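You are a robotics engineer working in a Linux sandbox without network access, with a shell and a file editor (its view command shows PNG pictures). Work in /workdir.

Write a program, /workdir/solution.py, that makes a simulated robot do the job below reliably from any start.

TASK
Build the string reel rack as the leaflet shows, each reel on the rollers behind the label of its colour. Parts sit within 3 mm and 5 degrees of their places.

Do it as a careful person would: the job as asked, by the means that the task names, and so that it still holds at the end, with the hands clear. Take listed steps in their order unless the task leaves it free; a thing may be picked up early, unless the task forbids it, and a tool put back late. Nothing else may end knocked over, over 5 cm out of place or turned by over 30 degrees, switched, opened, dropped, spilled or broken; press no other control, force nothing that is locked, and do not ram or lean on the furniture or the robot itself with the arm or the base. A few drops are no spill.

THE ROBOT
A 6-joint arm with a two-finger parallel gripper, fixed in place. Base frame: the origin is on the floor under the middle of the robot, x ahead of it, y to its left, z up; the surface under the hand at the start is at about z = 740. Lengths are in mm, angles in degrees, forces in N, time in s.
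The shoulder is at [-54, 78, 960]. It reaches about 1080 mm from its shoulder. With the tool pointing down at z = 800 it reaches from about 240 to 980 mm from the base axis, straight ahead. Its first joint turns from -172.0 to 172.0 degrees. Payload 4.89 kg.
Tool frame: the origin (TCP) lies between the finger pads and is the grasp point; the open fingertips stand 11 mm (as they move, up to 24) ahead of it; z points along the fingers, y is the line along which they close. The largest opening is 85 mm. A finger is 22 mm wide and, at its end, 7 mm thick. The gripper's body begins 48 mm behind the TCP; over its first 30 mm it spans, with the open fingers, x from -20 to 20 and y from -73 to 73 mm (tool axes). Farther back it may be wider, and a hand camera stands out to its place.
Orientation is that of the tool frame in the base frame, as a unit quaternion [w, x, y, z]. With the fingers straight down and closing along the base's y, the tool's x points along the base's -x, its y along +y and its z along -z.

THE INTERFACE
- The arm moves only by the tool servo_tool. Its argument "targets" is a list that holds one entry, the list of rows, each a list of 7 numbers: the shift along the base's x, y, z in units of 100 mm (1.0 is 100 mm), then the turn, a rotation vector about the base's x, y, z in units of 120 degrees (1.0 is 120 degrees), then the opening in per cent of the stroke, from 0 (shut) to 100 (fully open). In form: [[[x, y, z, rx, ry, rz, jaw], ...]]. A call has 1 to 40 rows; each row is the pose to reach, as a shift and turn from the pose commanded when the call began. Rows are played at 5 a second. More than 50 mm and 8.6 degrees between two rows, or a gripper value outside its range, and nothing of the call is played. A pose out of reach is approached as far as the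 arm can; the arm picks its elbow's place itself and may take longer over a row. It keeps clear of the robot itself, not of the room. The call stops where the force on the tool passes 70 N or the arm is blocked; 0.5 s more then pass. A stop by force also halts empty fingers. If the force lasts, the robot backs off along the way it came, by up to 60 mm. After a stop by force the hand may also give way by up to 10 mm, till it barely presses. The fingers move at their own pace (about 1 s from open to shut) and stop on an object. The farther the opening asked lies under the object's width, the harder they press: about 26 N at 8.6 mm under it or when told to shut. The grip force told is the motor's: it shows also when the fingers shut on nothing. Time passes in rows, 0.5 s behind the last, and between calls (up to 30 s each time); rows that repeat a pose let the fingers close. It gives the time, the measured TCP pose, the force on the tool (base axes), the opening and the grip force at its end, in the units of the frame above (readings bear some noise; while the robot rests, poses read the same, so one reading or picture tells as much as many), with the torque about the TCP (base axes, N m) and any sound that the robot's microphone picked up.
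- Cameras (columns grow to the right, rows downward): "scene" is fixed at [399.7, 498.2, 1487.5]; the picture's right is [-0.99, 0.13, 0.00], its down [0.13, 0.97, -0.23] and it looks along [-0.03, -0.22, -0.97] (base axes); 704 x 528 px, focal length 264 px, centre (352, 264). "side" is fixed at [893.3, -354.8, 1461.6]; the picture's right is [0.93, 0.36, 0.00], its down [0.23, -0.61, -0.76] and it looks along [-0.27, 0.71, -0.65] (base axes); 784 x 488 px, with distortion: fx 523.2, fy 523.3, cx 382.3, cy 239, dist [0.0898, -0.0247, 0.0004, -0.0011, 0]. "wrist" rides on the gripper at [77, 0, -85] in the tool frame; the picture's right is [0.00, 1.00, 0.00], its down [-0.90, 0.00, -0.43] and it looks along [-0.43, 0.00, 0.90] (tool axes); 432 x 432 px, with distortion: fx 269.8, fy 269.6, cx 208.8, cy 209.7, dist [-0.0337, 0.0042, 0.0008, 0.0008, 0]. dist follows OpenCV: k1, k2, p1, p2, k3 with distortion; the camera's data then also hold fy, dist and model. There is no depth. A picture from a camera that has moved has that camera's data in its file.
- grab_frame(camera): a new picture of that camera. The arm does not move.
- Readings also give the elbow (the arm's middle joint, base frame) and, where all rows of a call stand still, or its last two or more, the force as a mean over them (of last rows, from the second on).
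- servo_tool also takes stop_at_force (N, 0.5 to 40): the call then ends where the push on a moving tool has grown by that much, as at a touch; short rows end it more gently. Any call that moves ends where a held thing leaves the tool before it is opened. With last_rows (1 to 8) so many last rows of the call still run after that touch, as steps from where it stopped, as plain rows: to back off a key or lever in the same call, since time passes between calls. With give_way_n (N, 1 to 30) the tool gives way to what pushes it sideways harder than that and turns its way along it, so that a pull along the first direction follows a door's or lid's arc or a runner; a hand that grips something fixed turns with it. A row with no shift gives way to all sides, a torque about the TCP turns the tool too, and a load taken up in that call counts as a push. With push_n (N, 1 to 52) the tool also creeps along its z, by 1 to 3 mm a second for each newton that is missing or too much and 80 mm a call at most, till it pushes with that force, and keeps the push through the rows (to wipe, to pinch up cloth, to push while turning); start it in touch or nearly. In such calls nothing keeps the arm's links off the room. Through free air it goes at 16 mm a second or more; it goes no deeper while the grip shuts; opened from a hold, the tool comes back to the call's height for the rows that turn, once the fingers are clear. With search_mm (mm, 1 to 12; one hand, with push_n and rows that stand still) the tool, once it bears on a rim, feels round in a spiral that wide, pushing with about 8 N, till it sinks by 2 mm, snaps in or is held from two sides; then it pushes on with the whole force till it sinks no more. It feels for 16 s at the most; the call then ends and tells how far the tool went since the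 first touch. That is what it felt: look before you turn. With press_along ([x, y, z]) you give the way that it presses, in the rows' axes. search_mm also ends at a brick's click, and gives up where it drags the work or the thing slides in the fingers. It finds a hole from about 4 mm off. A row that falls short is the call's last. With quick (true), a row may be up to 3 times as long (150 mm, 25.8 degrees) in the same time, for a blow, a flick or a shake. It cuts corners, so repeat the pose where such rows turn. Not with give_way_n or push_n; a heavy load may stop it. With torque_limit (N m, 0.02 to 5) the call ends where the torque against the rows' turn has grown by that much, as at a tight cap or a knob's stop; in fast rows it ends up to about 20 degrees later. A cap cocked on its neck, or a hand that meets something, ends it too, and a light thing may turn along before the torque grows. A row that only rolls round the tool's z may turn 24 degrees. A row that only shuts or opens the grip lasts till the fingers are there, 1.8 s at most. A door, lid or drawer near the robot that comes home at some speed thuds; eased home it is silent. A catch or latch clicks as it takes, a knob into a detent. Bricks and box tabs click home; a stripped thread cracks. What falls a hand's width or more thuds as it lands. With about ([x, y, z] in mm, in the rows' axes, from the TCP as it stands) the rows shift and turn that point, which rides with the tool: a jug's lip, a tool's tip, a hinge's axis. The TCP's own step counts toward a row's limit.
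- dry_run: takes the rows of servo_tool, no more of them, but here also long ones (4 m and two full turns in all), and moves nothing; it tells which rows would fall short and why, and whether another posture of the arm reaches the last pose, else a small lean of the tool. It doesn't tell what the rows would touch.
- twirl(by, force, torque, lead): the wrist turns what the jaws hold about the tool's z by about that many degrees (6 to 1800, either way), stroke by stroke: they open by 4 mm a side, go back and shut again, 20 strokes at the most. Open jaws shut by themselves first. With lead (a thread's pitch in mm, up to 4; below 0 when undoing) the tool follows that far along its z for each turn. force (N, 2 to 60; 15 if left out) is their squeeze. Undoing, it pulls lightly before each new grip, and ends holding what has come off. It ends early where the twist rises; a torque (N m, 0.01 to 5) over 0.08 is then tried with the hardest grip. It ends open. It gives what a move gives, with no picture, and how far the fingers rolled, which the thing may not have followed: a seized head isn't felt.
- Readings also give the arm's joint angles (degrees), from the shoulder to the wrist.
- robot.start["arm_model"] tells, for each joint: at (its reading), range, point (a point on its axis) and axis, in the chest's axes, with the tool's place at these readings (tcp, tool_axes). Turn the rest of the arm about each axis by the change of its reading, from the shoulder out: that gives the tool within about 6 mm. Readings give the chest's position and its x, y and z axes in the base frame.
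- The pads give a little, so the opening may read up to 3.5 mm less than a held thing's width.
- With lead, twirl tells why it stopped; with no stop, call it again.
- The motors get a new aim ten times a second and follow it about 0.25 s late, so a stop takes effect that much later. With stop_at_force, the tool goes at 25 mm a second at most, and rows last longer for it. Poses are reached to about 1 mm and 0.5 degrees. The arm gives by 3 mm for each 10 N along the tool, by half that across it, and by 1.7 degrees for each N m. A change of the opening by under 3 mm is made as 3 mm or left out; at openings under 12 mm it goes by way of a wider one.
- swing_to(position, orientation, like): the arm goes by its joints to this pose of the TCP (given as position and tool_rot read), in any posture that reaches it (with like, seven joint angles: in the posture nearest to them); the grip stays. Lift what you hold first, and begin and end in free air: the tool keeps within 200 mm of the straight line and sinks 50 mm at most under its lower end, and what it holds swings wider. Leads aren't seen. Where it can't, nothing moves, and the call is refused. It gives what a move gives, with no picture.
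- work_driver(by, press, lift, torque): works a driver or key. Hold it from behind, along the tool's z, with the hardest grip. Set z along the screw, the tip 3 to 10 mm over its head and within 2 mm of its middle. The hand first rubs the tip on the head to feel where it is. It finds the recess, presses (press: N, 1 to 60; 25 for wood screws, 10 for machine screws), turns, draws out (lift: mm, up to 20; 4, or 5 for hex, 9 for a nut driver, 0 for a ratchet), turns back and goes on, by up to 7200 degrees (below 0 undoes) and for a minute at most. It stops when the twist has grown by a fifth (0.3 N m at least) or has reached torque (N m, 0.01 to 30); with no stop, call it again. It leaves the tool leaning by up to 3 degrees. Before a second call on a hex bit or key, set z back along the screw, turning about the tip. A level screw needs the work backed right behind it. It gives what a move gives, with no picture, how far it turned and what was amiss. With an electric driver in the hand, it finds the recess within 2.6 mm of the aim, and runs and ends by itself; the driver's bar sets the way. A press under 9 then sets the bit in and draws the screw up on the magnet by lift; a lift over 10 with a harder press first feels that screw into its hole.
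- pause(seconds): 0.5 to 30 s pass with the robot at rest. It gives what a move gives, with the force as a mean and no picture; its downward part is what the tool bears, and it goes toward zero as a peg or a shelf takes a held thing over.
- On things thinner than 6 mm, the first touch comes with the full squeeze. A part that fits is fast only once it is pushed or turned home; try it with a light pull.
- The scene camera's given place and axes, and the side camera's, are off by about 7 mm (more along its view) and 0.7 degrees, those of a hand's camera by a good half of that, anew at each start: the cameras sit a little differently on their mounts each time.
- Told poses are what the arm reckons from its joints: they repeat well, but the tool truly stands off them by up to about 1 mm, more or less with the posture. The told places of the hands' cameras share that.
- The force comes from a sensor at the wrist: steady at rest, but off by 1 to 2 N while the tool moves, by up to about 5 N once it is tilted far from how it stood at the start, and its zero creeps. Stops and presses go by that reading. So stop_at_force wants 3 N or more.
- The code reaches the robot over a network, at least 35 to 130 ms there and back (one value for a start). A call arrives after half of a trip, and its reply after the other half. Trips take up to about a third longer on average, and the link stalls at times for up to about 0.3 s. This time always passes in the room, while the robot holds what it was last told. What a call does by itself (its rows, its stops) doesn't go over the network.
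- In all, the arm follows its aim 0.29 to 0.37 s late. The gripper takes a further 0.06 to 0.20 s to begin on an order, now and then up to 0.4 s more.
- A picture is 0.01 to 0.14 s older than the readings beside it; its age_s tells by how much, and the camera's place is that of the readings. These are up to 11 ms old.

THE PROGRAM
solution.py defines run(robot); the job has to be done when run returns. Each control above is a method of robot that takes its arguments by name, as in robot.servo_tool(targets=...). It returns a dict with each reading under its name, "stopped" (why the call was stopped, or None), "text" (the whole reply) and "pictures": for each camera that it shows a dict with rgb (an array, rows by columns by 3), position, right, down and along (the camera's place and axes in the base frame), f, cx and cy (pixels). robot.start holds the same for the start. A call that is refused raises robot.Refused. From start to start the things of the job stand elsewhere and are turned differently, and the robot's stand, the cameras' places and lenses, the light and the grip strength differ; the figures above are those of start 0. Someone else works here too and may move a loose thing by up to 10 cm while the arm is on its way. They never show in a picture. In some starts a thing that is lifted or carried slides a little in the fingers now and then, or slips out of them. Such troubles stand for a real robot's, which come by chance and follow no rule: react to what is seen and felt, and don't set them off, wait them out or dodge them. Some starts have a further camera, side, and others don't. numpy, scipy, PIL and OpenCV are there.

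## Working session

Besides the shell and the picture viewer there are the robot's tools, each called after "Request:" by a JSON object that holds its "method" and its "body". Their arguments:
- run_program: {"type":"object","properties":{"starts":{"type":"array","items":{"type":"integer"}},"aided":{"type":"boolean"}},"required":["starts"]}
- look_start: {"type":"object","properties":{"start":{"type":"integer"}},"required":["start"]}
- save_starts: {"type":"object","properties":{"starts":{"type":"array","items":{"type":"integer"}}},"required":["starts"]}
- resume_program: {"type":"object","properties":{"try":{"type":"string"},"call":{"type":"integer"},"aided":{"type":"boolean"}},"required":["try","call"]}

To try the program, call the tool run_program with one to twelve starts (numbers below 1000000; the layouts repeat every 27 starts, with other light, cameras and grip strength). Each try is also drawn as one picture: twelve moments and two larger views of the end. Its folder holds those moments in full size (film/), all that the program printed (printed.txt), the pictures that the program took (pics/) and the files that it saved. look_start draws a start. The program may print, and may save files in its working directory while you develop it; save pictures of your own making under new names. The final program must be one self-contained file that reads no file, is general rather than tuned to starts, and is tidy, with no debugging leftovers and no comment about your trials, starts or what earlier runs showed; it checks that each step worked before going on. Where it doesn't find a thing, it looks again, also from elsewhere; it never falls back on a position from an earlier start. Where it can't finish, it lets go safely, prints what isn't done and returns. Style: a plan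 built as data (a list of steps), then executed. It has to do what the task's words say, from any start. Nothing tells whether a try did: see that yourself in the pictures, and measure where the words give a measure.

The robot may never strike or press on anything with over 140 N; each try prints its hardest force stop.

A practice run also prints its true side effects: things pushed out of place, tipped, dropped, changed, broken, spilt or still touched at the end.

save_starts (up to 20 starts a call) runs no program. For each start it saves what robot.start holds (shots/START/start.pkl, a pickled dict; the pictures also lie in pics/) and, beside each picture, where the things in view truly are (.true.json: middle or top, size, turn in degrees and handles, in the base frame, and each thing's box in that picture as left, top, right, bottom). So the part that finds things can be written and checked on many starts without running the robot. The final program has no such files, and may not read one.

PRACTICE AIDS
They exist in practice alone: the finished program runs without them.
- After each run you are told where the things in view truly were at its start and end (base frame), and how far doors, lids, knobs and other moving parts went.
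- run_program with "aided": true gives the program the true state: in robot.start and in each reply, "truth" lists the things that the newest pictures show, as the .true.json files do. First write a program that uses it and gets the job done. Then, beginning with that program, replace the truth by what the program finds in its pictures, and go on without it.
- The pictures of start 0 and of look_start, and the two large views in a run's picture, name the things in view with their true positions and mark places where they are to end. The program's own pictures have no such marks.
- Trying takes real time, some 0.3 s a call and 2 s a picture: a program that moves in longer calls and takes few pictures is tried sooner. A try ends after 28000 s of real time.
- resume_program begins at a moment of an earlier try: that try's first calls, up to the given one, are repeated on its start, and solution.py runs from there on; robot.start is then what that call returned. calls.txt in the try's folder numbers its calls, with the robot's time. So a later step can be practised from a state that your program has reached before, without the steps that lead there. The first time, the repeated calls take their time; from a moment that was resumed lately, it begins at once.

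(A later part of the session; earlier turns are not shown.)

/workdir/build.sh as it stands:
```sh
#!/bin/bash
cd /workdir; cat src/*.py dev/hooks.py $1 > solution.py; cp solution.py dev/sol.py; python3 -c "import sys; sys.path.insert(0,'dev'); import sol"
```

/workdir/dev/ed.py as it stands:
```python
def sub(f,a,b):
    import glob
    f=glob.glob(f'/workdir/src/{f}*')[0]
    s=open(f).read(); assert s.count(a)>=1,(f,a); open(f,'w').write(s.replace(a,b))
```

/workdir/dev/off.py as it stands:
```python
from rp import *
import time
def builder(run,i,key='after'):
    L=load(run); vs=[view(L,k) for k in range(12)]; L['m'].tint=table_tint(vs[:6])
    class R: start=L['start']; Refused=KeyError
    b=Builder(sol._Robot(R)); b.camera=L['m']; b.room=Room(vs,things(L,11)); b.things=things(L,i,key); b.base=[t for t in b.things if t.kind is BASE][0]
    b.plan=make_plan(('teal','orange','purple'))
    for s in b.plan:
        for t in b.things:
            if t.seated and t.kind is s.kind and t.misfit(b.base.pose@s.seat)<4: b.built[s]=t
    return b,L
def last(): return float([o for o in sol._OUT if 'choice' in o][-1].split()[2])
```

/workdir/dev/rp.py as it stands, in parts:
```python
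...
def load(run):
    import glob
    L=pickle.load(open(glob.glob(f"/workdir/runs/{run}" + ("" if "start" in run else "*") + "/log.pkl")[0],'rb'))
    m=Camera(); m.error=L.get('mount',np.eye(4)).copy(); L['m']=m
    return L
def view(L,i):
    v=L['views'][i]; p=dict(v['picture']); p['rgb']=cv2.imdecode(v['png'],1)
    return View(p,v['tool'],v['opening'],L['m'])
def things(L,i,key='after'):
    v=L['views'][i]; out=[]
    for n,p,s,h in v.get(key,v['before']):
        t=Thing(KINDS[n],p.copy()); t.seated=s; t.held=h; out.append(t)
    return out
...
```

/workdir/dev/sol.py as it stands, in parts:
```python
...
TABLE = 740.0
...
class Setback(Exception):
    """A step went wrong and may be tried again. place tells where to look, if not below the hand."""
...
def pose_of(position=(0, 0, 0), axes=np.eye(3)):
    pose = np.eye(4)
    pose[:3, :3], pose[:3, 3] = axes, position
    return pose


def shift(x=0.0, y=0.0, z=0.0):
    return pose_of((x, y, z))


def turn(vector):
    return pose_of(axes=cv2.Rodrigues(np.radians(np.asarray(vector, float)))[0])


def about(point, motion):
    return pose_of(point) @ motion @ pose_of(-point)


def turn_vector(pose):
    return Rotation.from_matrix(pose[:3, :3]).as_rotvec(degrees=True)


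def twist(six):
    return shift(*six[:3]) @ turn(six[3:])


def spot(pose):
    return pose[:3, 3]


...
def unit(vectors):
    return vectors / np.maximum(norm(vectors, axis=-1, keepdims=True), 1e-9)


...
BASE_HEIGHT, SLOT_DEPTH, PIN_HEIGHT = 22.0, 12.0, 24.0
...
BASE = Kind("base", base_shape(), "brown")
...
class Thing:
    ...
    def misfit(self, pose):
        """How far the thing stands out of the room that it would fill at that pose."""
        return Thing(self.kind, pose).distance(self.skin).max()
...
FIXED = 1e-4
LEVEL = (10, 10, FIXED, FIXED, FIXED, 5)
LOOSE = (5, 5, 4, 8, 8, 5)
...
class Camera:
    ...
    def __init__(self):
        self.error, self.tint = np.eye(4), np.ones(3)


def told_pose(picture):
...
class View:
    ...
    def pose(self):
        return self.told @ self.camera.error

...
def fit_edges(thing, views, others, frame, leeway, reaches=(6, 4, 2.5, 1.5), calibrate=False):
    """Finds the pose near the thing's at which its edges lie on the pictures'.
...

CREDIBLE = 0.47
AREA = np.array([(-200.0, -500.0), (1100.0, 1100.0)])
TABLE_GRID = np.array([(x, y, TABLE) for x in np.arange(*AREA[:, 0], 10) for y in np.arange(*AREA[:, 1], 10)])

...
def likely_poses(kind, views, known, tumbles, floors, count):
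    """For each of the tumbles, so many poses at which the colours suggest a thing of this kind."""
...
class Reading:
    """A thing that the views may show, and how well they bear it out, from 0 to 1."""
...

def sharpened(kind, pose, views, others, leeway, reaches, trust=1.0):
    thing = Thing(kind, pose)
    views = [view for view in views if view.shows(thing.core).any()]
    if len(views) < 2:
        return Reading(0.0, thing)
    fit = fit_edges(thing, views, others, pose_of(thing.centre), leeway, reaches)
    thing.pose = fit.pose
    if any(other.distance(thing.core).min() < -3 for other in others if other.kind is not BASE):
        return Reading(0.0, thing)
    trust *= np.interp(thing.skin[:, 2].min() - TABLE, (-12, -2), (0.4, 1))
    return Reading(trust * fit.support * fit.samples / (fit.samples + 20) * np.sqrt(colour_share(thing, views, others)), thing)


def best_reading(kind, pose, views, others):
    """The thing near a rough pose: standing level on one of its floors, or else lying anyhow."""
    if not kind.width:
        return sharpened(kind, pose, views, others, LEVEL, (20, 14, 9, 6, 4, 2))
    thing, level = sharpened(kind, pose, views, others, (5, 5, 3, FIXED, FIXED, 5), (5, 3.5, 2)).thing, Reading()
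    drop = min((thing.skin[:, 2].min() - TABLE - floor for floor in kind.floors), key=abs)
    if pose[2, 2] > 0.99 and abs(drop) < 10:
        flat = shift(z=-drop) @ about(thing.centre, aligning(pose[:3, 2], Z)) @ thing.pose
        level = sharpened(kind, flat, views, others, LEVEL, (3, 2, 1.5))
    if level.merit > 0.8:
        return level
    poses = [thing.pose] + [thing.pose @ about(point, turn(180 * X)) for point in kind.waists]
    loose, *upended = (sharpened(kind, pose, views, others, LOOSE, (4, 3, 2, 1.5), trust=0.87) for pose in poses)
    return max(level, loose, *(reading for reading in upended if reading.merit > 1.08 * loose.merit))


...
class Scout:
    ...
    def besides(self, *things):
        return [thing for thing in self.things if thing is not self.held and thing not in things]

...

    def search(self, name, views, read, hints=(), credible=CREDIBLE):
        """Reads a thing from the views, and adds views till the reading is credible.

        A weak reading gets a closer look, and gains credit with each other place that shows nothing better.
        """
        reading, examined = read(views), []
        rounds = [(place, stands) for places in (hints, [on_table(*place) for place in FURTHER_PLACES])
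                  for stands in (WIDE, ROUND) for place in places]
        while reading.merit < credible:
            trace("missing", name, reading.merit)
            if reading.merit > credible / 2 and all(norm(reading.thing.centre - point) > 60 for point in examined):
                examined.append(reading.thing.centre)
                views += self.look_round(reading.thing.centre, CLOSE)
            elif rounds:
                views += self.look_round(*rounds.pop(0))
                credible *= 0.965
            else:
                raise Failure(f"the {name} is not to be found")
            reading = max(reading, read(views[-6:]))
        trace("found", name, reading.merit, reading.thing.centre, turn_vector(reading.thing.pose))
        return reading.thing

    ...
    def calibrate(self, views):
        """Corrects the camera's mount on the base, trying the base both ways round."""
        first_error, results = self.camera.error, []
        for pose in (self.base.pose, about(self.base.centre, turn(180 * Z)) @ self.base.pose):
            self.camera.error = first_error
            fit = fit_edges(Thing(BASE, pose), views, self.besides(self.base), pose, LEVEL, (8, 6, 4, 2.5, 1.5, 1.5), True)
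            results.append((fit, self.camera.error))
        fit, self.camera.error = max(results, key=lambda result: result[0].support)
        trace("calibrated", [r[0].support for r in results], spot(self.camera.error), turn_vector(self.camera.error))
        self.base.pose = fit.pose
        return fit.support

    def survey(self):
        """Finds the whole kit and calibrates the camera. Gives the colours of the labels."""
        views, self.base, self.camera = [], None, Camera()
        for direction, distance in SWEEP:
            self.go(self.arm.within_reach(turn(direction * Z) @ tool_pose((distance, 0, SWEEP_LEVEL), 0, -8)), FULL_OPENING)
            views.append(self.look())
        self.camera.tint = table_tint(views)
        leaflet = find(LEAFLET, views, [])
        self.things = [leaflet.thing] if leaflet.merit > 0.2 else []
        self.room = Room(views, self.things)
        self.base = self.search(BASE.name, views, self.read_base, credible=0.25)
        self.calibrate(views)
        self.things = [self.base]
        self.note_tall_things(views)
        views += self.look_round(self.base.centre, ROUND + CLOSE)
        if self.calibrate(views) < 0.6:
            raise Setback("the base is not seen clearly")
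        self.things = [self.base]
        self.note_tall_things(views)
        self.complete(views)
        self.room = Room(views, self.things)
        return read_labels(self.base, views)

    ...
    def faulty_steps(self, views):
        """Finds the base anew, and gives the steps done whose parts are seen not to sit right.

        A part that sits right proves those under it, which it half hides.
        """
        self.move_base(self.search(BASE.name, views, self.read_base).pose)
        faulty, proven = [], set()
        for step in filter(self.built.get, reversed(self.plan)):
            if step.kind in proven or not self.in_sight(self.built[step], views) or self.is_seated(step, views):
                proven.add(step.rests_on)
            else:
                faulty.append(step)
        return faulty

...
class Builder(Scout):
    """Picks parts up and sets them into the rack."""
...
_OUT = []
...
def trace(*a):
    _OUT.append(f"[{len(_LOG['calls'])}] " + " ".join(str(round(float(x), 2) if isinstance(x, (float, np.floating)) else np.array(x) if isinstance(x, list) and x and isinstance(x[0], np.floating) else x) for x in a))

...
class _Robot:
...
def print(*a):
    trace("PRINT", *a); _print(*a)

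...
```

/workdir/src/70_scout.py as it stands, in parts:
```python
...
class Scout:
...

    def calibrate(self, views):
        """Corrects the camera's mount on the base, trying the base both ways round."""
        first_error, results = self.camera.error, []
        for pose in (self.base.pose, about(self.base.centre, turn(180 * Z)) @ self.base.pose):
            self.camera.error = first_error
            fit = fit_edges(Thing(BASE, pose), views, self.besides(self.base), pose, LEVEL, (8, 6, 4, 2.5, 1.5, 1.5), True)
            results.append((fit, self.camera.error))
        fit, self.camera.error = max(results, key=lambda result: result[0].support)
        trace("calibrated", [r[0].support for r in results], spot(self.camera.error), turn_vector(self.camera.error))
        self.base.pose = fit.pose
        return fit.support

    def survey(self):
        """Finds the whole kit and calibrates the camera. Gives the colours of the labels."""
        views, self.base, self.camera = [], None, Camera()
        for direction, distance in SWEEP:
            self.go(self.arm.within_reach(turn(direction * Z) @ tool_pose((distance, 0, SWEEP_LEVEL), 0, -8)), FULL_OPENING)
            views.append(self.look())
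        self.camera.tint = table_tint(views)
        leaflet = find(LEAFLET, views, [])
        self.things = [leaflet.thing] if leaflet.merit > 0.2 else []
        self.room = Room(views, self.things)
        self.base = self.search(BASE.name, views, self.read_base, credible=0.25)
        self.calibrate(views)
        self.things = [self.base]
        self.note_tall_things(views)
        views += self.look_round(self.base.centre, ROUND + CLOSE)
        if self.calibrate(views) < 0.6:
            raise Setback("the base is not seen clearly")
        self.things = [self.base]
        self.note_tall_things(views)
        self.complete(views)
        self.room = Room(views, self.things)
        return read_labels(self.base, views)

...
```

View /workdir/dev/a.png

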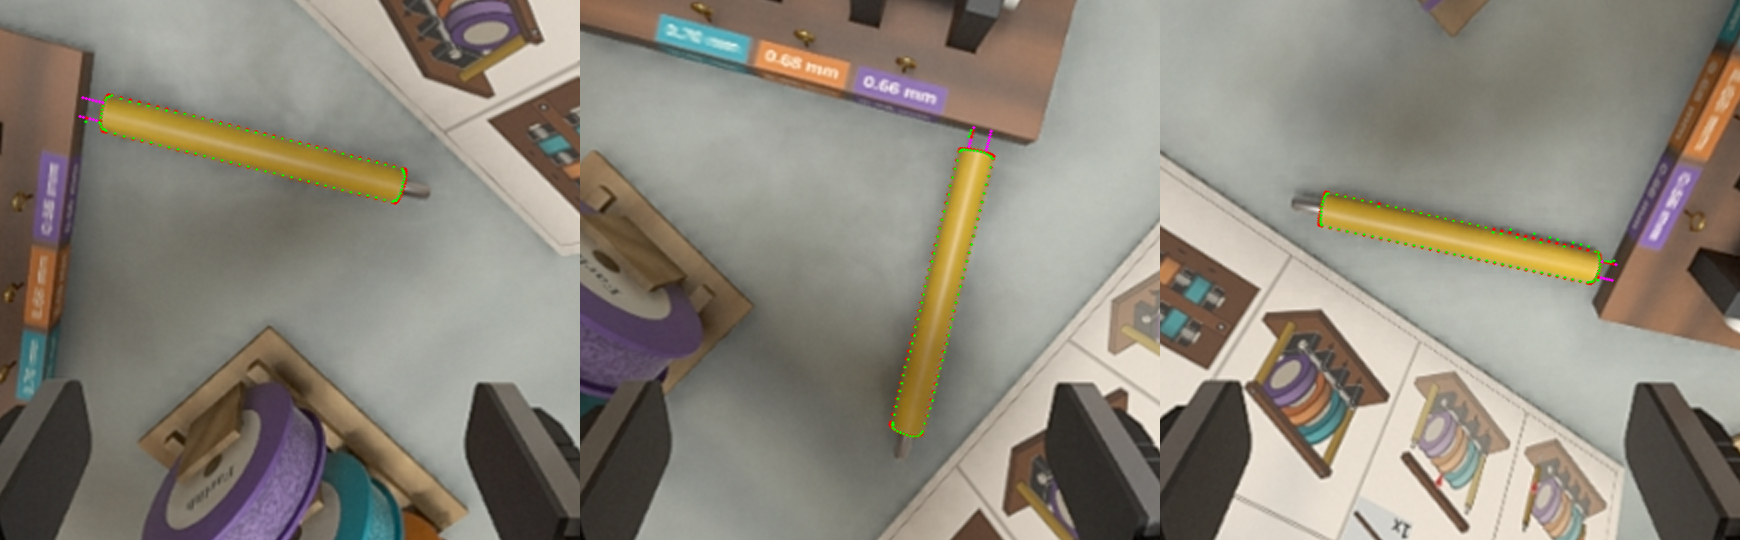

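```bash
cd /workdir/dev;  export OMP_NUM_THREADS=1 OPENBLAS_NUM_THREADS=1; python3 - <<'E'
from ed import sub
sub('40','''    loose, *upended = (sharpened(kind, pose, views, others, LOOSE, (4, 3, 2, 1.5), trust=0.87) for pose in poses)
    return max(level, loose, *(reading for reading in upended if reading.merit > 1.08 * loose.merit))
''','''    trusts = [0.8 if pose[2, 2] < -0.5 else 0.87 for pose in poses]
    return max(level, *(sharpened(kind, pose, views, others, LOOSE, (4, 3, 2, 1.5), trust) for pose, trust in zip(poses, trusts)))
''')
E
../build.sh; cat > cal.py <<'E'
from off import *
import glob,os
rng=np.random.default_rng(int(sys.argv[1])); M=[]
runs=sorted(glob.glob('../runs/01[59]_*'))[int(sys.argv[1])%2::2]
for run in runs:
    L=load(os.path.basename(run)); true=L['mount']; M.append([*spot(true),*turn_vector(true)])
    base=[t for t in things(L,11) if t.kind is BASE][0]
    for k in range(2):
        e=rng.normal(size=6); e[:3]=unit(e[:3])*(8,8,13); e[3:]=unit(e[3:])*0.9
        vs=[view(L,k) for k in range(12)]
        class R: start=L['start']; Refused=KeyError
        b=Builder(sol._Robot(R)); q=list(vs)
        def look():
            v=q.pop(0); v.camera=b.camera; v.told=v.told@true@inv(twist(e)); return v
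        class Done(Exception): pass
        def complete(views): raise Done
        b.look=look; b.go=lambda *a:None; b.look_at=lambda *a:look(); b.complete=complete
        n=[0]; nt=b.note_tall_things
        def note(views):
            if len(views)<12: nt(views)
        b.note_tall_things=note
        sol._OUT.clear(); t0=time.time()
        try: b.survey()
        except Done: s='ok'
        except (Setback,IndexError) as x: s=repr(x)
        d=inv(b.camera.error)@twist(e)
        print(run[8:],e,s,round(norm(spot(d)),1),round(norm(turn_vector(d)),2),[o.split(']')[1][-11:] for o in sol._OUT if 'calibrated' in o],[o.split()[3] for o in sol._OUT if ' base' in o],round(time.time()-t0),flush=True)
print(np.std(M,axis=0),np.abs(M).max(axis=0))
E
(timeout 570 python3 cal.py 0 > c0.txt & timeout 570 python3 cal.py 1 > c1.txt; wait); cat c0.txt c1.txt
```

```text
015_start1009 [ 1.51 -1.59 12.5   0.14 -0.74  0.5 ] ok 0.0 0.0 [' [0.94 0.73', ' [0.96 0.74'] ['0.41'] 6
015_start1009 [ 5.93  4.31 -5.2  -0.81 -0.4   0.03] ok 0.0 0.0 [' [0.93 0.73', ' [0.96 0.74'] ['0.59'] 6
015_start1017 [-7.03 -0.66 -6.12 -0.68 -0.51 -0.29] ok 0.0 0.0 [' [0.93 0.73', ' [0.96 0.74'] ['0.32'] 5
015_start1017 [ 2.92  7.39 -1.48  0.79 -0.38  0.2 ] ok 0.0 0.0 [' [0.93 0.72', ' [0.96 0.74'] ['0.78'] 4
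015_start1019 [ 6.16  0.64 -8.23 -0.79 -0.39  0.19] ok 0.0 0.0 [' [0.95 0.78', ' [0.98 0.78'] ['0.49'] 5
015_start1019 [-7.74 -1.6  -1.98  0.71  0.28  0.47] ok 0.0 0.0 [' [0.94 0.78', ' [0.98 0.78'] ['0.61'] 5
015_start1021 [-5.08 -1.01  9.9   0.54 -0.46  0.55] ok 0.0 0.0 [' [0.95 0.75', ' [0.97 0.74'] ['0.47'] 5
015_start1021 [ 6.82  3.96  2.18 -0.11  0.53  0.72] ok 0.0 0.0 [' [0.96 0.75', ' [0.97 0.74'] ['0.28'] 6
015_start1023 [ 6.38  4.66  2.06 -0.79 -0.    0.43] ok 0.0 0.0 [' [0.96 0.75', ' [0.97 0.74'] ['0.42'] 7
015_start1023 [-7.29  2.23  3.95  0.41 -0.7  -0.39] ok 0.0 0.0 [' [0.96 0.74', ' [0.97 0.74'] ['0.41'] 10
015_start1025 [-1.63 -4.37 10.56 -0.69  0.46 -0.36] ok 0.0 0.0 [' [0.91 0.74', ' [0.94 0.72'] ['0.34'] 8
015_start1025 [ 5.87  4.9   3.82 -0.86  0.02  0.27] ok 0.0 0.0 [' [0.9  0.71', ' [0.94 0.72'] ['0.54'] 8
019_start27 [ 3.7  -2.28 10.91 -0.68 -0.34  0.48] ok 0.2 0.04 [' [0.94 0.71', ' [0.97 0.74'] ['0.37'] 9
019_start27 [ 0.2   7.96  1.22 -0.43 -0.26 -0.75] ok 0.2 0.04 [' [0.94 0.71', ' [0.97 0.74'] ['0.39'] 7
019_start32 [-6.64  3.28  4.91  0.52 -0.3   0.67] ok 0.0 0.0 [' [0.97 0.76', ' [0.98 0.76'] ['0.68'] 7
019_start32 [-1.39  7.6  -3.39 -0.51  0.17  0.72] ok 0.0 0.0 [' [0.97 0.76', ' [0.98 0.76'] ['0.54'] 7
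019_start36 [  0.87  -3.18 -11.84  -0.71   0.25   0.5 ] ok 0.0 0.0 [' [0.94 0.72', ' [0.96 0.74'] ['0.32'] 7
019_start36 [-0.94 -6.17  8.14 -0.72 -0.4   0.35] ok 0.0 0.0 [' [0.93 0.72', ' [0.96 0.74'] ['0.45'] 8
019_start39 [-7.64  1.31 -3.21  0.41 -0.28  0.75] ok 0.0 0.0 [' [0.96 0.74', ' [0.98 0.75'] ['0.57'] 7
019_start39 [ 3.17 -3.46 10.53  0.41  0.47  0.65] ok 0.0 0.0 [' [0.96 0.74', ' [0.98 0.75'] ['0.36'] 6
019_start43 [ 5.45  5.84  0.85 -0.79 -0.07 -0.43] ok 0.0 0.0 [' [0.98 0.76', ' [0.98 0.76'] ['0.58'] 6
019_start43 [-7.33  1.33 -4.76 -0.62 -0.63  0.16] ok 0.0 0.0 [' [0.98 0.76', ' [0.98 0.76'] ['0.45'] 6
019_start49 [ 2.09  7.72 -0.13  0.45  0.6   0.49] ok 0.0 0.0 [' [0.96 0.75', ' [0.97 0.73'] ['0.44'] 6
019_start49 [-7.04  3.66  1.64  0.56  0.49  0.51] ok 0.0 0.0 [' [0.97 0.75', ' [0.97 0.73'] ['0.79'] 5
[1.7  2.26 5.7  0.21 0.16 0.23] [ 2.9   5.12 11.78  0.39  0.33  0.46]
015_start1015 [ 2.91  6.91  4.52 -0.71  0.49  0.24] ok 0.0 0.0 [' [0.97 0.74', ' [0.97 0.75'] ['0.49'] 9
015_start1015 [-4.93  5.34  5.44  0.43  0.04  0.79] ok 0.0 0.0 [' [0.97 0.74', ' [0.97 0.74'] ['0.6'] 7
015_start1018 [-6.58 -1.46 -7.    0.81  0.05 -0.39] ok 0.0 0.0 [' [0.94 0.69', ' [0.96 0.74'] ['0.37'] 7
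015_start1018 [-7.6  -2.5   0.13 -0.15  0.7   0.54] ok 0.0 0.0 [' [0.94 0.72', ' [0.96 0.74'] ['0.76'] 7
015_start1020 [-6.55 -4.57 -0.69 -0.73  0.37  0.38] ok 0.0 0.0 [' [0.97 0.76', ' [0.98 0.76'] ['0.89'] 4
015_start1020 [ 7.   -3.67 -2.03  0.82  0.26  0.27] ok 0.0 0.0 [' [0.97 0.76', ' [0.98 0.76'] ['0.55'] 6
015_start1022 [-2.37 -7.6   1.26  0.07 -0.78 -0.44] ok 0.0 0.0 [' [0.96 0.74', ' [0.97 0.74'] ['0.4'] 7
015_start1022 [-0.61 -7.93 -1.34  0.17  0.06 -0.88] ok 0.0 0.0 [' [0.96 0.74', ' [0.97 0.74'] ['0.34'] 8
015_start1024 [ 4.25  6.38  3.73 -0.61  0.55 -0.37] ok 0.0 0.0 [' [0.97 0.77', ' [0.97 0.75'] ['0.51'] 8
015_start1024 [ 4.24 -5.16  7.16 -0.01 -0.87 -0.22] ok 0.0 0.0 [' [0.97 0.77', ' [0.97 0.75'] ['0.68'] 8
015_start999 [  0.42   2.14 -12.51  -0.82   0.15  -0.34] Setback('the base is not seen clearly') 15.4 1.12 [' [0.76 0.6 ', ' [0.52 0.4 '] ['0.31'] 12
015_start999 [  1.03   3.32 -11.71   0.18   0.86  -0.21] Setback('the base is not seen clearly') 12.6 0.94 [' [0.83 0.65', ' [0.55 0.44'] ['0.31'] 11
019_start29 [-5.72  5.3   2.9   0.46 -0.18 -0.76] ok 0.0 0.0 [' [0.96 0.75', ' [0.98 0.76'] ['0.41'] 8
019_start29 [-0.98 -3.96 11.19  0.09 -0.72 -0.53] ok 0.0 0.0 [' [0.97 0.75', ' [0.98 0.76'] ['0.4'] 7
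019_start34 [ 5.5   4.23 -6.47 -0.    0.62  0.65] ok 0.0 0.0 [' [0.93 0.74', ' [0.98 0.74'] ['0.36'] 7
019_start34 [ 7.64  2.24 -1.34 -0.09  0.38 -0.81] ok 0.0 0.0 [' [0.93 0.74', ' [0.98 0.74'] ['0.71'] 6
019_start38 [ -0.77   0.18 -12.94   0.26  -0.52   0.69] ok 0.0 0.0 [' [0.99 0.77', ' [0.99 0.76'] ['0.32'] 8
019_start38 [-0.72  3.83 11.35  0.19 -0.44 -0.76] ok 0.0 0.0 [' [0.99 0.77', ' [0.99 0.76'] ['0.33'] 7
019_start41 [ 7.43 -0.47 -4.74  0.15 -0.19  0.87] ok 0.0 0.0 [' [0.98 0.76', ' [0.98 0.76'] ['0.55'] 5
019_start41 [  0.38   0.15 -12.98   0.32  -0.71   0.46] ok 0.0 0.0 [' [0.93 0.63', ' [0.98 0.76'] ['0.33'] 6
019_start46 [ 3.72 -3.72 -9.79  0.2   0.82 -0.32] Setback('the base is not seen clearly') 12.3 1.09 [' [0.89 0.69', ' [0.51 0.4 '] ['0.47'] 9
019_start46 [-6.18  2.91 -6.75 -0.56 -0.39  0.59] ok 0.0 0.0 [' [0.96 0.74', ' [0.97 0.74'] ['0.63'] 6
019_start52 [-6.21  4.26 -4.4  -0.58 -0.22 -0.65] ok 0.0 0.0 [' [0.98 0.78', ' [0.98 0.76'] ['0.37'] 5
019_start52 [ 0.03 -5.74 -9.06  0.9  -0.03 -0.03] ok 0.0 0.0 [' [0.98 0.77', ' [0.98 0.76'] ['0.45'] 5
[2.35 1.82 5.48 0.26 0.26 0.29] [ 4.81  3.4  14.62  0.49  0.54  0.56]
```

```bash
cd /workdir/dev;  export OMP_NUM_THREADS=1 OPENBLAS_NUM_THREADS=1; python3 - <<'E'
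from ed import sub
sub('70','''        """Corrects the camera's mount on the base, trying the base both ways round."""
        first_error, results = self.camera.error, []
        for pose in (self.base.pose, about(self.base.centre, turn(180 * Z)) @ self.base.pose):
            self.camera.error = first_error
            fit = fit_edges(Thing(BASE, pose), views, self.besides(self.base), pose, LEVEL, (8, 6, 4, 2.5, 1.5, 1.5), True)
''','''        """Corrects the camera's mount on the base, from several first guesses and with the base both ways round."""
        errors, results = [self.camera.error, shift(z=-10), shift(z=10)], []
        for self.camera.error, yaw in itertools.product(errors, (0, 180)):
            pose = about(self.base.centre, turn(yaw * Z)) @ self.base.pose
            fit = fit_edges(Thing(BASE, pose), views, self.besides(self.base), pose, LEVEL, (13, 9, 6, 4, 2.5, 1.5, 1.5), True)
''')
s=open('cal.py').read()
s=s.replace("e[:3]=unit(e[:3])*(8,8,13); e[3:]=unit(e[3:])*0.9","e*=(3,3,3,.4,.4,.4); e[2]+=(-14,14)[k]")
open('cal.py','w').write(s)
E
../build.sh; (timeout 570 python3 cal.py 0 > c0.txt & timeout 570 python3 cal.py 1 > c1.txt; wait); cat c0.txt c1.txt
```

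```text
015_start1009 [  0.38  -0.4  -12.08   0.04  -0.21   0.14] ok 0.0 0.0 ['3 0.87 0.69', '4 0.96 0.74'] ['0.29'] 7
015_start1009 [ 3.91  2.84 11.89 -0.51 -0.25  0.02] ok 0.0 0.0 ['3 0.94 0.73', '4 0.96 0.74'] ['0.36'] 10
015_start1017 [ -6.98  -0.66 -17.74  -0.29  -0.22  -0.13] ok 0.0 0.0 ['2 0.94 0.63', '4 0.96 0.15'] ['0.25'] 9
015_start1017 [ 1.23  3.13 13.61  0.55 -0.27  0.14] ok 0.0 0.0 ['1 0.93 0.72', '4 0.96 0.74'] ['0.36'] 9
015_start1019 [  2.71   0.28 -16.23  -0.37  -0.18   0.09] ok 0.0 0.0 ['8 0.95 0.67', '8 0.98 0.27'] ['0.31'] 10
015_start1019 [-3.03 -0.63 13.52  0.22  0.09  0.14] ok 0.0 0.0 ['7 0.95 0.78', '8 0.98 0.78'] ['0.43'] 9
015_start1021 [ -1.96  -0.39 -11.65   0.6   -0.5    0.61] ok 0.0 0.0 ['6 0.96 0.75', '4 0.97 0.74'] ['0.27'] 9
015_start1021 [ 4.04  2.34 14.79 -0.13  0.58  0.78] ok 0.0 0.0 ['5 0.96 0.76', '4 0.97 0.74'] ['0.29'] 10
015_start1023 [  5.4    3.95 -12.93  -0.48  -0.     0.26] ok 0.0 0.0 ['4 0.96 0.74', '4 0.97 0.74'] ['0.32'] 11
015_start1023 [-3.87  1.19 15.29  0.28 -0.47 -0.26] ok 0.0 0.0 ['4 0.96 0.74', '4 0.97 0.74'] ['0.33'] 15
015_start1025 [-1.31 -3.51 -8.78 -0.2   0.13 -0.1 ] ok 0.0 0.0 ['5 0.91 0.7 ', '2 0.94 0.72'] ['0.49'] 11
015_start1025 [ 4.75  3.96 15.9  -0.88  0.02  0.27] ok 0.0 0.0 ['7 0.9  0.6 ', '3 0.94 0.72'] ['0.4'] 12
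019_start27 [ 3.01 -1.85 -8.53 -0.53 -0.26  0.37] ok 0.2 0.04 ['1 0.85 0.65', '4 0.97 0.74'] ['0.35'] 12
019_start27 [ 0.15  6.01 14.57 -0.25 -0.15 -0.44] ok 0.2 0.04 ['1 0.94 0.71', '4 0.97 0.74'] ['0.28'] 12
019_start32 [ -3.83   1.89 -12.26   0.52  -0.3    0.68] ok 0.0 0.0 ['6 0.96 0.76', '6 0.98 0.76'] ['0.38'] 11
019_start32 [-0.86  4.72 12.7  -0.29  0.1   0.41] ok 0.0 0.0 ['6 0.97 0.76', '6 0.98 0.76'] ['0.26'] 12
019_start36 [  0.48  -1.76 -18.02  -0.56   0.2    0.4 ] ok 0.0 0.0 ['2 0.94 0.73', '4 0.96 0.74'] ['0.26'] 12
019_start36 [-0.49 -3.22 16.62 -0.51 -0.29  0.25] ok 0.0 0.0 ['2 0.94 0.72', '4 0.96 0.74'] ['0.26'] 12
019_start39 [ -6.75   1.16 -15.74   0.04  -0.03   0.08] ok 0.0 0.0 ['4 0.96 0.56', '5 0.98 0.75'] ['0.25'] 11
019_start39 [ 2.08 -2.28 18.26  0.29  0.34  0.47] ok 0.0 0.0 ['4 0.96 0.74', '5 0.98 0.75'] ['0.25'] 12
019_start43 [  2.36   2.53 -13.77  -0.57  -0.05  -0.31] ok 0.0 0.0 ['6 0.98 0.76', '6 0.98 0.76'] ['0.35'] 11
019_start43 [-4.27  0.78 12.29 -0.41 -0.42  0.11] ok 0.0 0.0 ['6 0.98 0.76', '6 0.98 0.76'] ['0.27'] 11
019_start49 [  1.08   3.97 -14.04   0.42   0.56   0.46] ok 0.0 0.0 ['5 0.95 0.75', '3 0.97 0.73'] ['0.26'] 10
019_start49 [-7.1   3.69 15.02  0.17  0.15  0.15] ok 0.0 0.0 ['5 0.97 0.74', '3 0.97 0.73'] ['0.31'] 10
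[1.7  2.26 5.7  0.21 0.16 0.23] [ 2.9   5.12 11.78  0.39  0.33  0.46]
015_start1015 [  1.04   2.46 -13.01  -0.52   0.36   0.18] ok 0.0 0.0 ['4 0.96 0.74', '5 0.97 0.75'] ['0.29'] 12
015_start1015 [-1.61  1.74 15.09  0.12  0.01  0.22] IndexError('pop from empty list') 0.5 0.05 ['4 0.97 0.75'] ['0.24', '0.27'] 11
015_start1018 [ -2.21  -0.49 -15.45   0.24   0.02  -0.12] ok 0.0 0.0 ['2 0.94 0.68', '4 0.96 0.66'] ['0.38'] 11
015_start1018 [-2.35 -0.77 14.02 -0.11  0.52  0.4 ] ok 0.0 0.0 ['  0.94 0.72', '4 0.96 0.74'] ['0.33'] 11
015_start1020 [ -8.13  -5.67 -14.52  -0.17   0.09   0.09] ok 0.0 0.0 ['6 0.97 0.76', '6 0.98 0.76'] ['0.25'] 9
015_start1020 [ 6.35 -3.34 12.87  0.82  0.26  0.27] ok 0.0 0.0 ['6 0.96 0.75', '6 0.98 0.76'] ['0.39'] 10
015_start1022 [ -1.54  -4.94 -13.5    0.04  -0.49  -0.27] ok 0.0 0.0 ['4 0.96 0.74', '4 0.97 0.74'] ['0.3'] 11
015_start1022 [-0.22 -2.83 13.71  0.04  0.01 -0.2 ] ok 0.0 0.0 ['5 0.96 0.75', '4 0.97 0.74'] ['0.31'] 11
015_start1024 [  1.78   2.67 -13.04  -0.33   0.29  -0.2 ] ok 0.0 0.0 ['7 0.97 0.77', '5 0.98 0.75'] ['0.3'] 10
015_start1024 [ 2.64 -3.22 16.74 -0.01 -0.5  -0.13] ok 0.0 0.0 ['7 0.97 0.77', '5 0.97 0.75'] ['0.28'] 11
015_start999 [  0.16   0.82 -16.95  -0.44   0.08  -0.19] IndexError('pop from empty list') 17.0 0.49 [] ['0.24', '0.24', '0.24'] 7
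015_start999 [ 0.71  2.28  9.05  0.1   0.49 -0.12] ok 0.0 0.0 ['1 0.94 0.71', '5 0.97 0.74'] ['0.36'] 12
019_start29 [ -2.43   2.26 -13.24   0.36  -0.14  -0.59] ok 0.0 0.0 ['5 0.97 0.75', '6 0.98 0.76'] ['0.33'] 12
019_start29 [-0.33 -1.34 16.33  0.08 -0.65 -0.48] ok 0.0 0.0 ['5 0.96 0.75', '6 0.98 0.76'] ['0.31'] 12
019_start34 [  2.65   2.04 -15.92  -0.     0.18   0.19] IndexError('pop from empty list') 16.3 0.26 [] ['0.23', '0.23', '0.23'] 6
019_start34 [ 2.63  0.77 13.72 -0.1   0.42 -0.9 ] IndexError('pop from empty list') 14.0 1.0 [] ['0.23', '0.23', '0.23'] 6
019_start38 [ -0.42   0.1  -18.28   0.13  -0.26   0.34] ok 0.0 0.0 ['7 0.99 0.66', '6 0.99 0.76'] ['0.29'] 12
019_start38 [-0.38  2.01 17.66  0.15 -0.35 -0.61] ok 0.0 0.0 ['7 0.99 0.77', '6 0.99 0.76'] ['0.3'] 12
019_start41 [  5.26  -0.33 -16.07   0.06  -0.08   0.34] IndexError('pop from empty list') 16.9 0.35 [] ['0.22', '0.22', '0.22'] 5
019_start41 [ 0.1   0.04 11.86  0.19 -0.41  0.27] ok 0.0 0.0 ['6 0.98 0.76', '6 0.98 0.76'] ['0.38'] 11
019_start46 [  4.57  -4.57 -21.4    0.25   1.02  -0.4 ] IndexError('pop from empty list') 22.4 1.12 [] ['0.21', '0.21', '0.21'] 6
019_start46 [-3.75  1.77 11.48 -0.2  -0.14  0.21] ok 0.0 0.0 ['4 0.96 0.74', '4 0.97 0.74'] ['0.43'] 12
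019_start52 [ -1.22   0.83 -14.53  -0.34  -0.13  -0.38] ok 0.0 0.0 ['8 0.98 0.78', '6 0.98 0.76'] ['0.33'] 11
019_start52 [ 0.02 -3.37 10.72  0.58 -0.02 -0.02] ok 0.0 0.0 ['8 0.98 0.78', '6 0.98 0.76'] ['0.47'] 10
[2.35 1.82 5.48 0.26 0.26 0.29] [ 4.81  3.4  14.62  0.49  0.54  0.56]
```

```bash
cd /workdir/dev;  export OMP_NUM_THREADS=1 OPENBLAS_NUM_THREADS=1; python3 - <<'E'
from ed import sub
sub('70','''        for self.camera.error, yaw in itertools.product(errors, (0, 180)):
            pose = about(self.base.centre, turn(yaw * Z)) @ self.base.pose
''','''        self.base.pose[2, 3], self.camera.depth_doubt = TABLE + BASE_HEIGHT, FIXED
        for error, yaw in itertools.product(errors, (0, 180)):
            self.camera.error, pose = error, about(self.base.centre, turn(yaw * Z)) @ self.base.pose
''')
sub('30','''        self.error, self.tint = np.eye(4), np.ones(3)
''','''        self.error, self.tint = np.eye(4), np.ones(3)
        self.depth_doubt = 10.0     # till it is calibrated, things may seem so much higher or lower than they are
''')
sub('40','''        return sharpened(kind, pose, views, others, LEVEL, (20, 14, 9, 6, 4, 2))''','''        leeway = (10, 10, views[0].camera.depth_doubt, FIXED, FIXED, 5)
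        return sharpened(kind, pose, views, others, leeway, (20, 14, 9, 6, 4, 2))''')
sub('70','views, self.read_base, credible=0.25)','views, self.read_base)')
sub('70','def search(self, name, views, read, hints=(), credible=CREDIBLE):','def search(self, name, views, read, hints=()):')
sub('70','reading, examined = read(views), []','reading, credible, examined = read(views), CREDIBLE, []')
s=open('cal.py').read()
s=s.replace("[o.split(']')[1][-11:] for o in sol._OUT if 'calibrated' in o]","[o.split(']')[1][12:] for o in sol._OUT if 'calibrated' in o][:1]")
open('cal.py','w').write(s)
E
../build.sh; (timeout 570 python3 cal.py 0 > c0.txt & timeout 570 python3 cal.py 1 > c1.txt; wait); cat c0.txt c1.txt | sed 's/\[[^]]*\]//'
```

```text
015_start1009  IndexError('pop from empty list') 12.1 0.26 [] ['0.37', '0.37', '0.37'] 7
015_start1009  ok 0.0 0.0 ['[0.93 0.73 0.93 0.73 0.93 0.73'] ['0.57'] 11
015_start1017  IndexError('pop from empty list') 19.1 0.39 [] ['0.27', '0.27', '0.27'] 5
015_start1017  ok 0.0 0.0 ['[0.93 0.72 0.93 0.72 0.93 0.72'] ['0.86'] 9
015_start1019  IndexError('pop from empty list') 16.5 0.42 [] ['0.34', '0.34', '0.34'] 6
015_start1019  ok 0.0 0.0 ['[0.94 0.78 0.94 0.78 0.94 0.78'] ['0.91'] 7
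015_start1021  IndexError('pop from empty list') 11.8 0.99 [] ['0.22', '0.22', '0.22'] 6
015_start1021  IndexError('pop from empty list') 15.5 0.99 [] ['0.26', '0.35', '0.35'] 6
015_start1023  IndexError('pop from empty list') 14.6 0.55 [] ['0.37', '0.37', '0.37'] 5
015_start1023  ok 0.0 0.0 ['[0.96 0.74 0.96 0.75 0.96 0.74'] ['0.71'] 11
015_start1025  ok 0.0 0.0 ['[0.91 0.75 0.91 0.75 0.91 0.7 '] ['0.54'] 11
015_start1025  IndexError('pop from empty list') 17.1 0.92 [] ['0.39', '0.39', '0.39'] 5
019_start27  IndexError('pop from empty list') 0.2 0.04 ['[0.97 0.74 0.97 0.74 0.97 0.74'] ['0.46', '0.46', '0.46'] 8
019_start27  ok 0.2 0.04 ['[0.94 0.71 0.94 0.71 0.94 0.71'] ['0.51'] 10
019_start32  IndexError('pop from empty list') 13.0 0.9 [] ['0.3', '0.3', '0.3'] 5
019_start32  ok 0.0 0.0 ['[0.97 0.76 0.97 0.76 0.97 0.76'] ['0.62'] 9
019_start36  IndexError('pop from empty list') 18.1 0.72 [] ['0.27', '0.27', '0.27'] 6
019_start36  ok 0.0 0.0 ['[0.93 0.72 0.93 0.72 0.94 0.72'] ['0.79'] 7
019_start39  IndexError('pop from empty list') 17.2 0.1 [] ['0.33', '0.33', '0.33'] 5
019_start39  IndexError('pop from empty list') 0.2 0.02 ['[0.97 0.75 0.97 0.75 0.97 0.75'] ['0.41', '0.56'] 15
019_start43  IndexError('pop from empty list') 14.2 0.65 [] ['0.32', '0.32', '0.32'] 6
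019_start43  ok 0.0 0.0 ['[0.98 0.76 0.98 0.76 0.98 0.76'] ['0.65'] 10
019_start49  IndexError('pop from empty list') 14.6 0.84 [] ['0.18', '0.22', '0.22'] 5
019_start49  ok 0.0 0.0 ['[0.97 0.75 0.97 0.75 0.97 0.74'] ['0.55'] 10
 [ 2.9   5.12 11.78  0.39  0.33  0.46]
015_start1015  IndexError('pop from empty list') 13.3 0.66 [] ['0.29', '0.29', '0.29'] 6
015_start1015  ok 0.0 0.0 ['[0.97 0.74 0.96 0.74 0.96 0.74'] ['0.87'] 13
015_start1018  IndexError('pop from empty list') 15.6 0.27 [] ['0.32', '0.32', '0.32'] 6
015_start1018  ok 0.0 0.0 ['[0.94 0.72 0.94 0.72 0.94 0.72'] ['0.59'] 12
015_start1020  IndexError('pop from empty list') 17.6 0.21 [] ['0.3', '0.3', '0.3'] 6
015_start1020  ok 0.0 0.0 ['[0.97 0.76 0.97 0.76 0.96 0.76'] ['0.52'] 10
015_start1022  IndexError('pop from empty list') 14.5 0.56 [] ['0.25', '0.25', '0.25'] 8
015_start1022  ok 0.0 0.0 ['[0.96 0.75 0.96 0.75 0.96 0.75'] ['0.91'] 9
015_start1024  IndexError('pop from empty list') 13.4 0.48 [] ['0.45', '0.45', '0.45'] 6
015_start1024  ok 0.0 0.0 ['[0.97 0.77 0.97 0.77 0.97 0.77'] ['0.87'] 9
015_start999  IndexError('pop from empty list') 17.0 0.49 [] ['0.36', '0.36', '0.36'] 7
015_start999  ok 0.0 0.0 ['[0.94 0.71 0.94 0.71 0.94 0.71'] ['0.82'] 9
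019_start29  IndexError('pop from empty list') 13.6 0.71 [] ['0.2', '0.23', '0.23'] 6
019_start29  ok 0.0 0.0 ['[0.96 0.75 0.96 0.75 0.96 0.75'] ['0.47'] 10
019_start34  IndexError('pop from empty list') 16.3 0.26 [] ['0.22', '0.26', '0.26'] 4
019_start34  IndexError('pop from empty list') 0.0 0.0 ['[0.98 0.74 0.98 0.74 0.98 0.74'] ['0.46', '0.46', '0.46'] 6
019_start38  IndexError('pop from empty list') 18.3 0.45 [] ['0.32', '0.32', '0.32'] 6
019_start38  ok 0.0 0.0 ['[0.99 0.77 0.99 0.77 0.99 0.77'] ['0.49'] 10
019_start41  IndexError('pop from empty list') 16.9 0.35 [] ['0.27', '0.27', '0.27'] 5
019_start41  ok 0.0 0.0 ['[0.98 0.76 0.98 0.76 0.98 0.76'] ['0.91'] 8
019_start46  IndexError('pop from empty list') 22.4 1.12 [] ['0.2', '0.2', '0.2'] 5
019_start46  ok 0.0 0.0 ['[0.96 0.74 0.96 0.74 0.96 0.74'] ['0.76'] 10
019_start52  IndexError('pop from empty list') 14.6 0.52 [] ['0.24', '0.24', '0.24'] 6
019_start52  ok 0.0 0.0 ['[0.98 0.78 0.98 0.78 0.98 0.78'] ['0.93'] 9
 [ 4.81  3.4  14.62  0.49  0.54  0.56]
```

```bash
cd /workdir/dev;  export OMP_NUM_THREADS=1 OPENBLAS_NUM_THREADS=1; python3 - <<'E'
from ed import sub
import re,glob
f='/workdir/src/70_scout.py'; s=open(f).read()
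a=s.index('    def calibrate(self, views):'); b=s.index('    def survey(self):')
s=s[:a]+'''    def calibrate(self, views):
        """Reads the base while correcting the camera's mount on it, from several first guesses of both."""
        if self.base:
            poses = [about(self.base.centre, turn(yaw * Z)) @ self.base.pose for yaw in (0, 180)]
        else:
            poses = likely_poses(BASE, views, [], [0 * X], BASE.floors, 4)
        best, best_error = Reading(), np.eye(4)
        for pose, error in itertools.product(poses, (self.camera.error, shift(z=-10), shift(z=10))):
            self.camera.error = error
            reading = sharpened(BASE, pose, views, self.besides(self.base), LEVEL, FROM_AFAR + (1.5, 1.5), calibrate=True)
            if reading > best:
                best, best_error = reading, self.camera.error
        self.camera.error = best_error
        trace("calibrated", best.merit, spot(self.camera.error), turn_vector(self.camera.error))
        return best

'''+s[b:]
open(f,'w').write(s)
sub('30','''        self.depth_doubt = 10.0     # till it is calibrated, things may seem so much higher or lower than they are
''','')
sub('40','''        leeway = (10, 10, views[0].camera.depth_doubt, FIXED, FIXED, 5)
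        return sharpened(kind, pose, views, others, leeway, (20, 14, 9, 6, 4, 2))''','''        return sharpened(kind, pose, views, others, LEVEL, FROM_AFAR)''')
sub('40','''CREDIBLE = 0.47
''','''CREDIBLE = 0.47
FROM_AFAR = (20, 14, 9, 6, 4, 2)    # pixels within which the edges of a big thing are looked for, round by round
''')
sub('40','reaches, trust=1.0):','reaches, trust=1.0, calibrate=False):')
sub('40','pose_of(thing.centre), leeway, reaches)','pose_of(thing.centre), leeway, reaches, calibrate)')
sub('70','''        self.base = self.search(BASE.name, views, self.read_base)
        self.calibrate(views)
''','''        self.base = self.search(BASE.name, views, self.calibrate)
''')
sub('70','''        if self.calibrate(views) < 0.6:
            raise Setback("the base is not seen clearly")
        self.things = [self.base]
''','''        reading = self.calibrate(views)
        if reading.merit < 0.6:
            raise Setback("the base is not seen clearly")
        self.base, self.things = reading.thing, [reading.thing]
''')
s=open('cal.py').read()
s=s.replace("[o.split(']')[1][12:] for o in sol._OUT if 'calibrated' in o][:1]","[o.split()[2] for o in sol._OUT if 'calibrated' in o],round(b.base.misfit(base.pose),1) if b.base else None")
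open('cal.py','w').write(s)
E
../build.sh; (timeout 570 python3 cal.py 0 > c0.txt & timeout 570 python3 cal.py 1 > c1.txt; wait); cat c0.txt c1.txt | sed 's/\[[^]]*\]//'
```

```text
015_start1009  ok 0.0 0.0 ['0.91', '0.95'] 0.0 ['0.91'] 12
015_start1009  ok 0.0 0.0 ['0.91', '0.95'] 0.0 ['0.91'] 12
015_start1017  ok 0.0 0.0 ['0.89', '0.95'] 0.0 ['0.89'] 10
015_start1017  ok 0.0 0.0 ['0.89', '0.95'] 0.0 ['0.89'] 10
015_start1019  ok 0.0 0.0 ['0.92', '0.96'] 0.0 ['0.92'] 11
015_start1019  ok 0.0 0.0 ['0.91', '0.96'] 0.0 ['0.91'] 9
015_start1021  ok 0.0 0.0 ['0.93', '0.96'] 0.0 ['0.93'] 9
015_start1021  ok 0.0 0.0 ['0.93', '0.96'] 0.0 ['0.93'] 9
015_start1023  ok 0.0 0.0 ['0.92', '0.95'] 0.0 ['0.92'] 10
015_start1023  ok 0.0 0.0 ['0.92', '0.95'] 0.0 ['0.92'] 12
015_start1025  ok 0.0 0.0 ['0.9', '0.94'] 0.0 ['0.9'] 9
015_start1025  ok 0.0 0.0 ['0.9', '0.94'] 0.0 ['0.9'] 11
019_start27  ok 0.2 0.04 ['0.91', '0.96'] 13.1 ['0.91'] 12
019_start27  ok 0.2 0.04 ['0.9', '0.96'] 13.1 ['0.9'] 12
019_start32  ok 0.0 0.0 ['0.95', '0.97'] 0.0 ['0.95'] 12
019_start32  ok 0.0 0.0 ['0.94', '0.97'] 0.0 ['0.94'] 13
019_start36  ok 0.0 0.0 ['0.92', '0.95'] 0.0 ['0.92'] 14
019_start36  ok 0.0 0.0 ['0.91', '0.95'] 0.0 ['0.91'] 14
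019_start39  ok 0.0 0.0 ['0.93', '0.96'] 0.0 ['0.93'] 12
019_start39  ok 0.0 0.0 ['0.93', '0.96'] 0.0 ['0.93'] 12
019_start43  ok 0.0 0.0 ['0.95', '0.96'] 0.0 ['0.95'] 11
019_start43  ok 0.0 0.0 ['0.95', '0.96'] 0.0 ['0.95'] 11
019_start49  ok 0.0 0.0 ['0.91', '0.96'] 0.0 ['0.91'] 10
019_start49  ok 0.0 0.0 ['0.94', '0.96'] 0.0 ['0.94'] 10
 [ 2.9   5.12 11.78  0.39  0.33  0.46]
015_start1015  ok 0.0 0.0 ['0.94', '0.96'] 0.0 ['0.94'] 14
015_start1015  ok 0.0 0.0 ['0.94', '0.96'] 0.0 ['0.94'] 14
015_start1018  ok 0.0 0.0 ['0.91', '0.94'] 0.0 ['0.91'] 14
015_start1018  ok 0.0 0.0 ['0.91', '0.94'] 0.0 ['0.91'] 14
015_start1020  ok 0.0 0.0 ['0.94', '0.97'] 0.0 ['0.94'] 10
015_start1020  ok 0.0 0.0 ['0.94', '0.97'] 0.0 ['0.94'] 10
015_start1022  ok 0.0 0.0 ['0.94', '0.96'] 0.0 ['0.94'] 10
015_start1022  ok 0.0 0.0 ['0.94', '0.96'] 0.0 ['0.94'] 10
015_start1024  ok 0.0 0.0 ['0.95', '0.97'] 0.0 ['0.95'] 9
015_start1024  ok 0.0 0.0 ['0.95', '0.97'] 0.0 ['0.95'] 10
015_start999  ok 0.0 0.0 ['0.91', '0.96'] 0.0 ['0.91'] 13
015_start999  ok 0.0 0.0 ['0.91', '0.96'] 0.0 ['0.91'] 12
019_start29  ok 0.0 0.0 ['0.94', '0.97'] 0.0 ['0.94'] 14
019_start29  ok 0.0 0.0 ['0.93', '0.97'] 0.0 ['0.93'] 13
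019_start34  ok 0.0 0.0 ['0.9', '0.96'] 0.0 ['0.9'] 11
019_start34  ok 0.0 0.0 ['0.91', '0.96'] 0.0 ['0.91'] 11
019_start38  ok 0.0 0.0 ['0.96', '0.97'] 0.0 ['0.96'] 13
019_start38  ok 0.0 0.0 ['0.96', '0.97'] 0.0 ['0.96'] 13
019_start41  ok 0.0 0.0 ['0.96', '0.97'] 0.0 ['0.96'] 11
019_start41  ok 0.0 0.0 ['0.96', '0.97'] 0.0 ['0.96'] 12
019_start46  ok 0.0 0.0 ['0.93', '0.96'] 0.0 ['0.93'] 10
019_start46  ok 0.0 0.0 ['0.93', '0.96'] 0.0 ['0.93'] 11
019_start52  ok 0.0 0.0 ['0.96', '0.96'] 0.0 ['0.96'] 10
019_start52  ok 0.0 0.0 ['0.96', '0.96'] 0.0 ['0.96'] 11
 [ 4.81  3.4  14.62  0.49  0.54  0.56]
```

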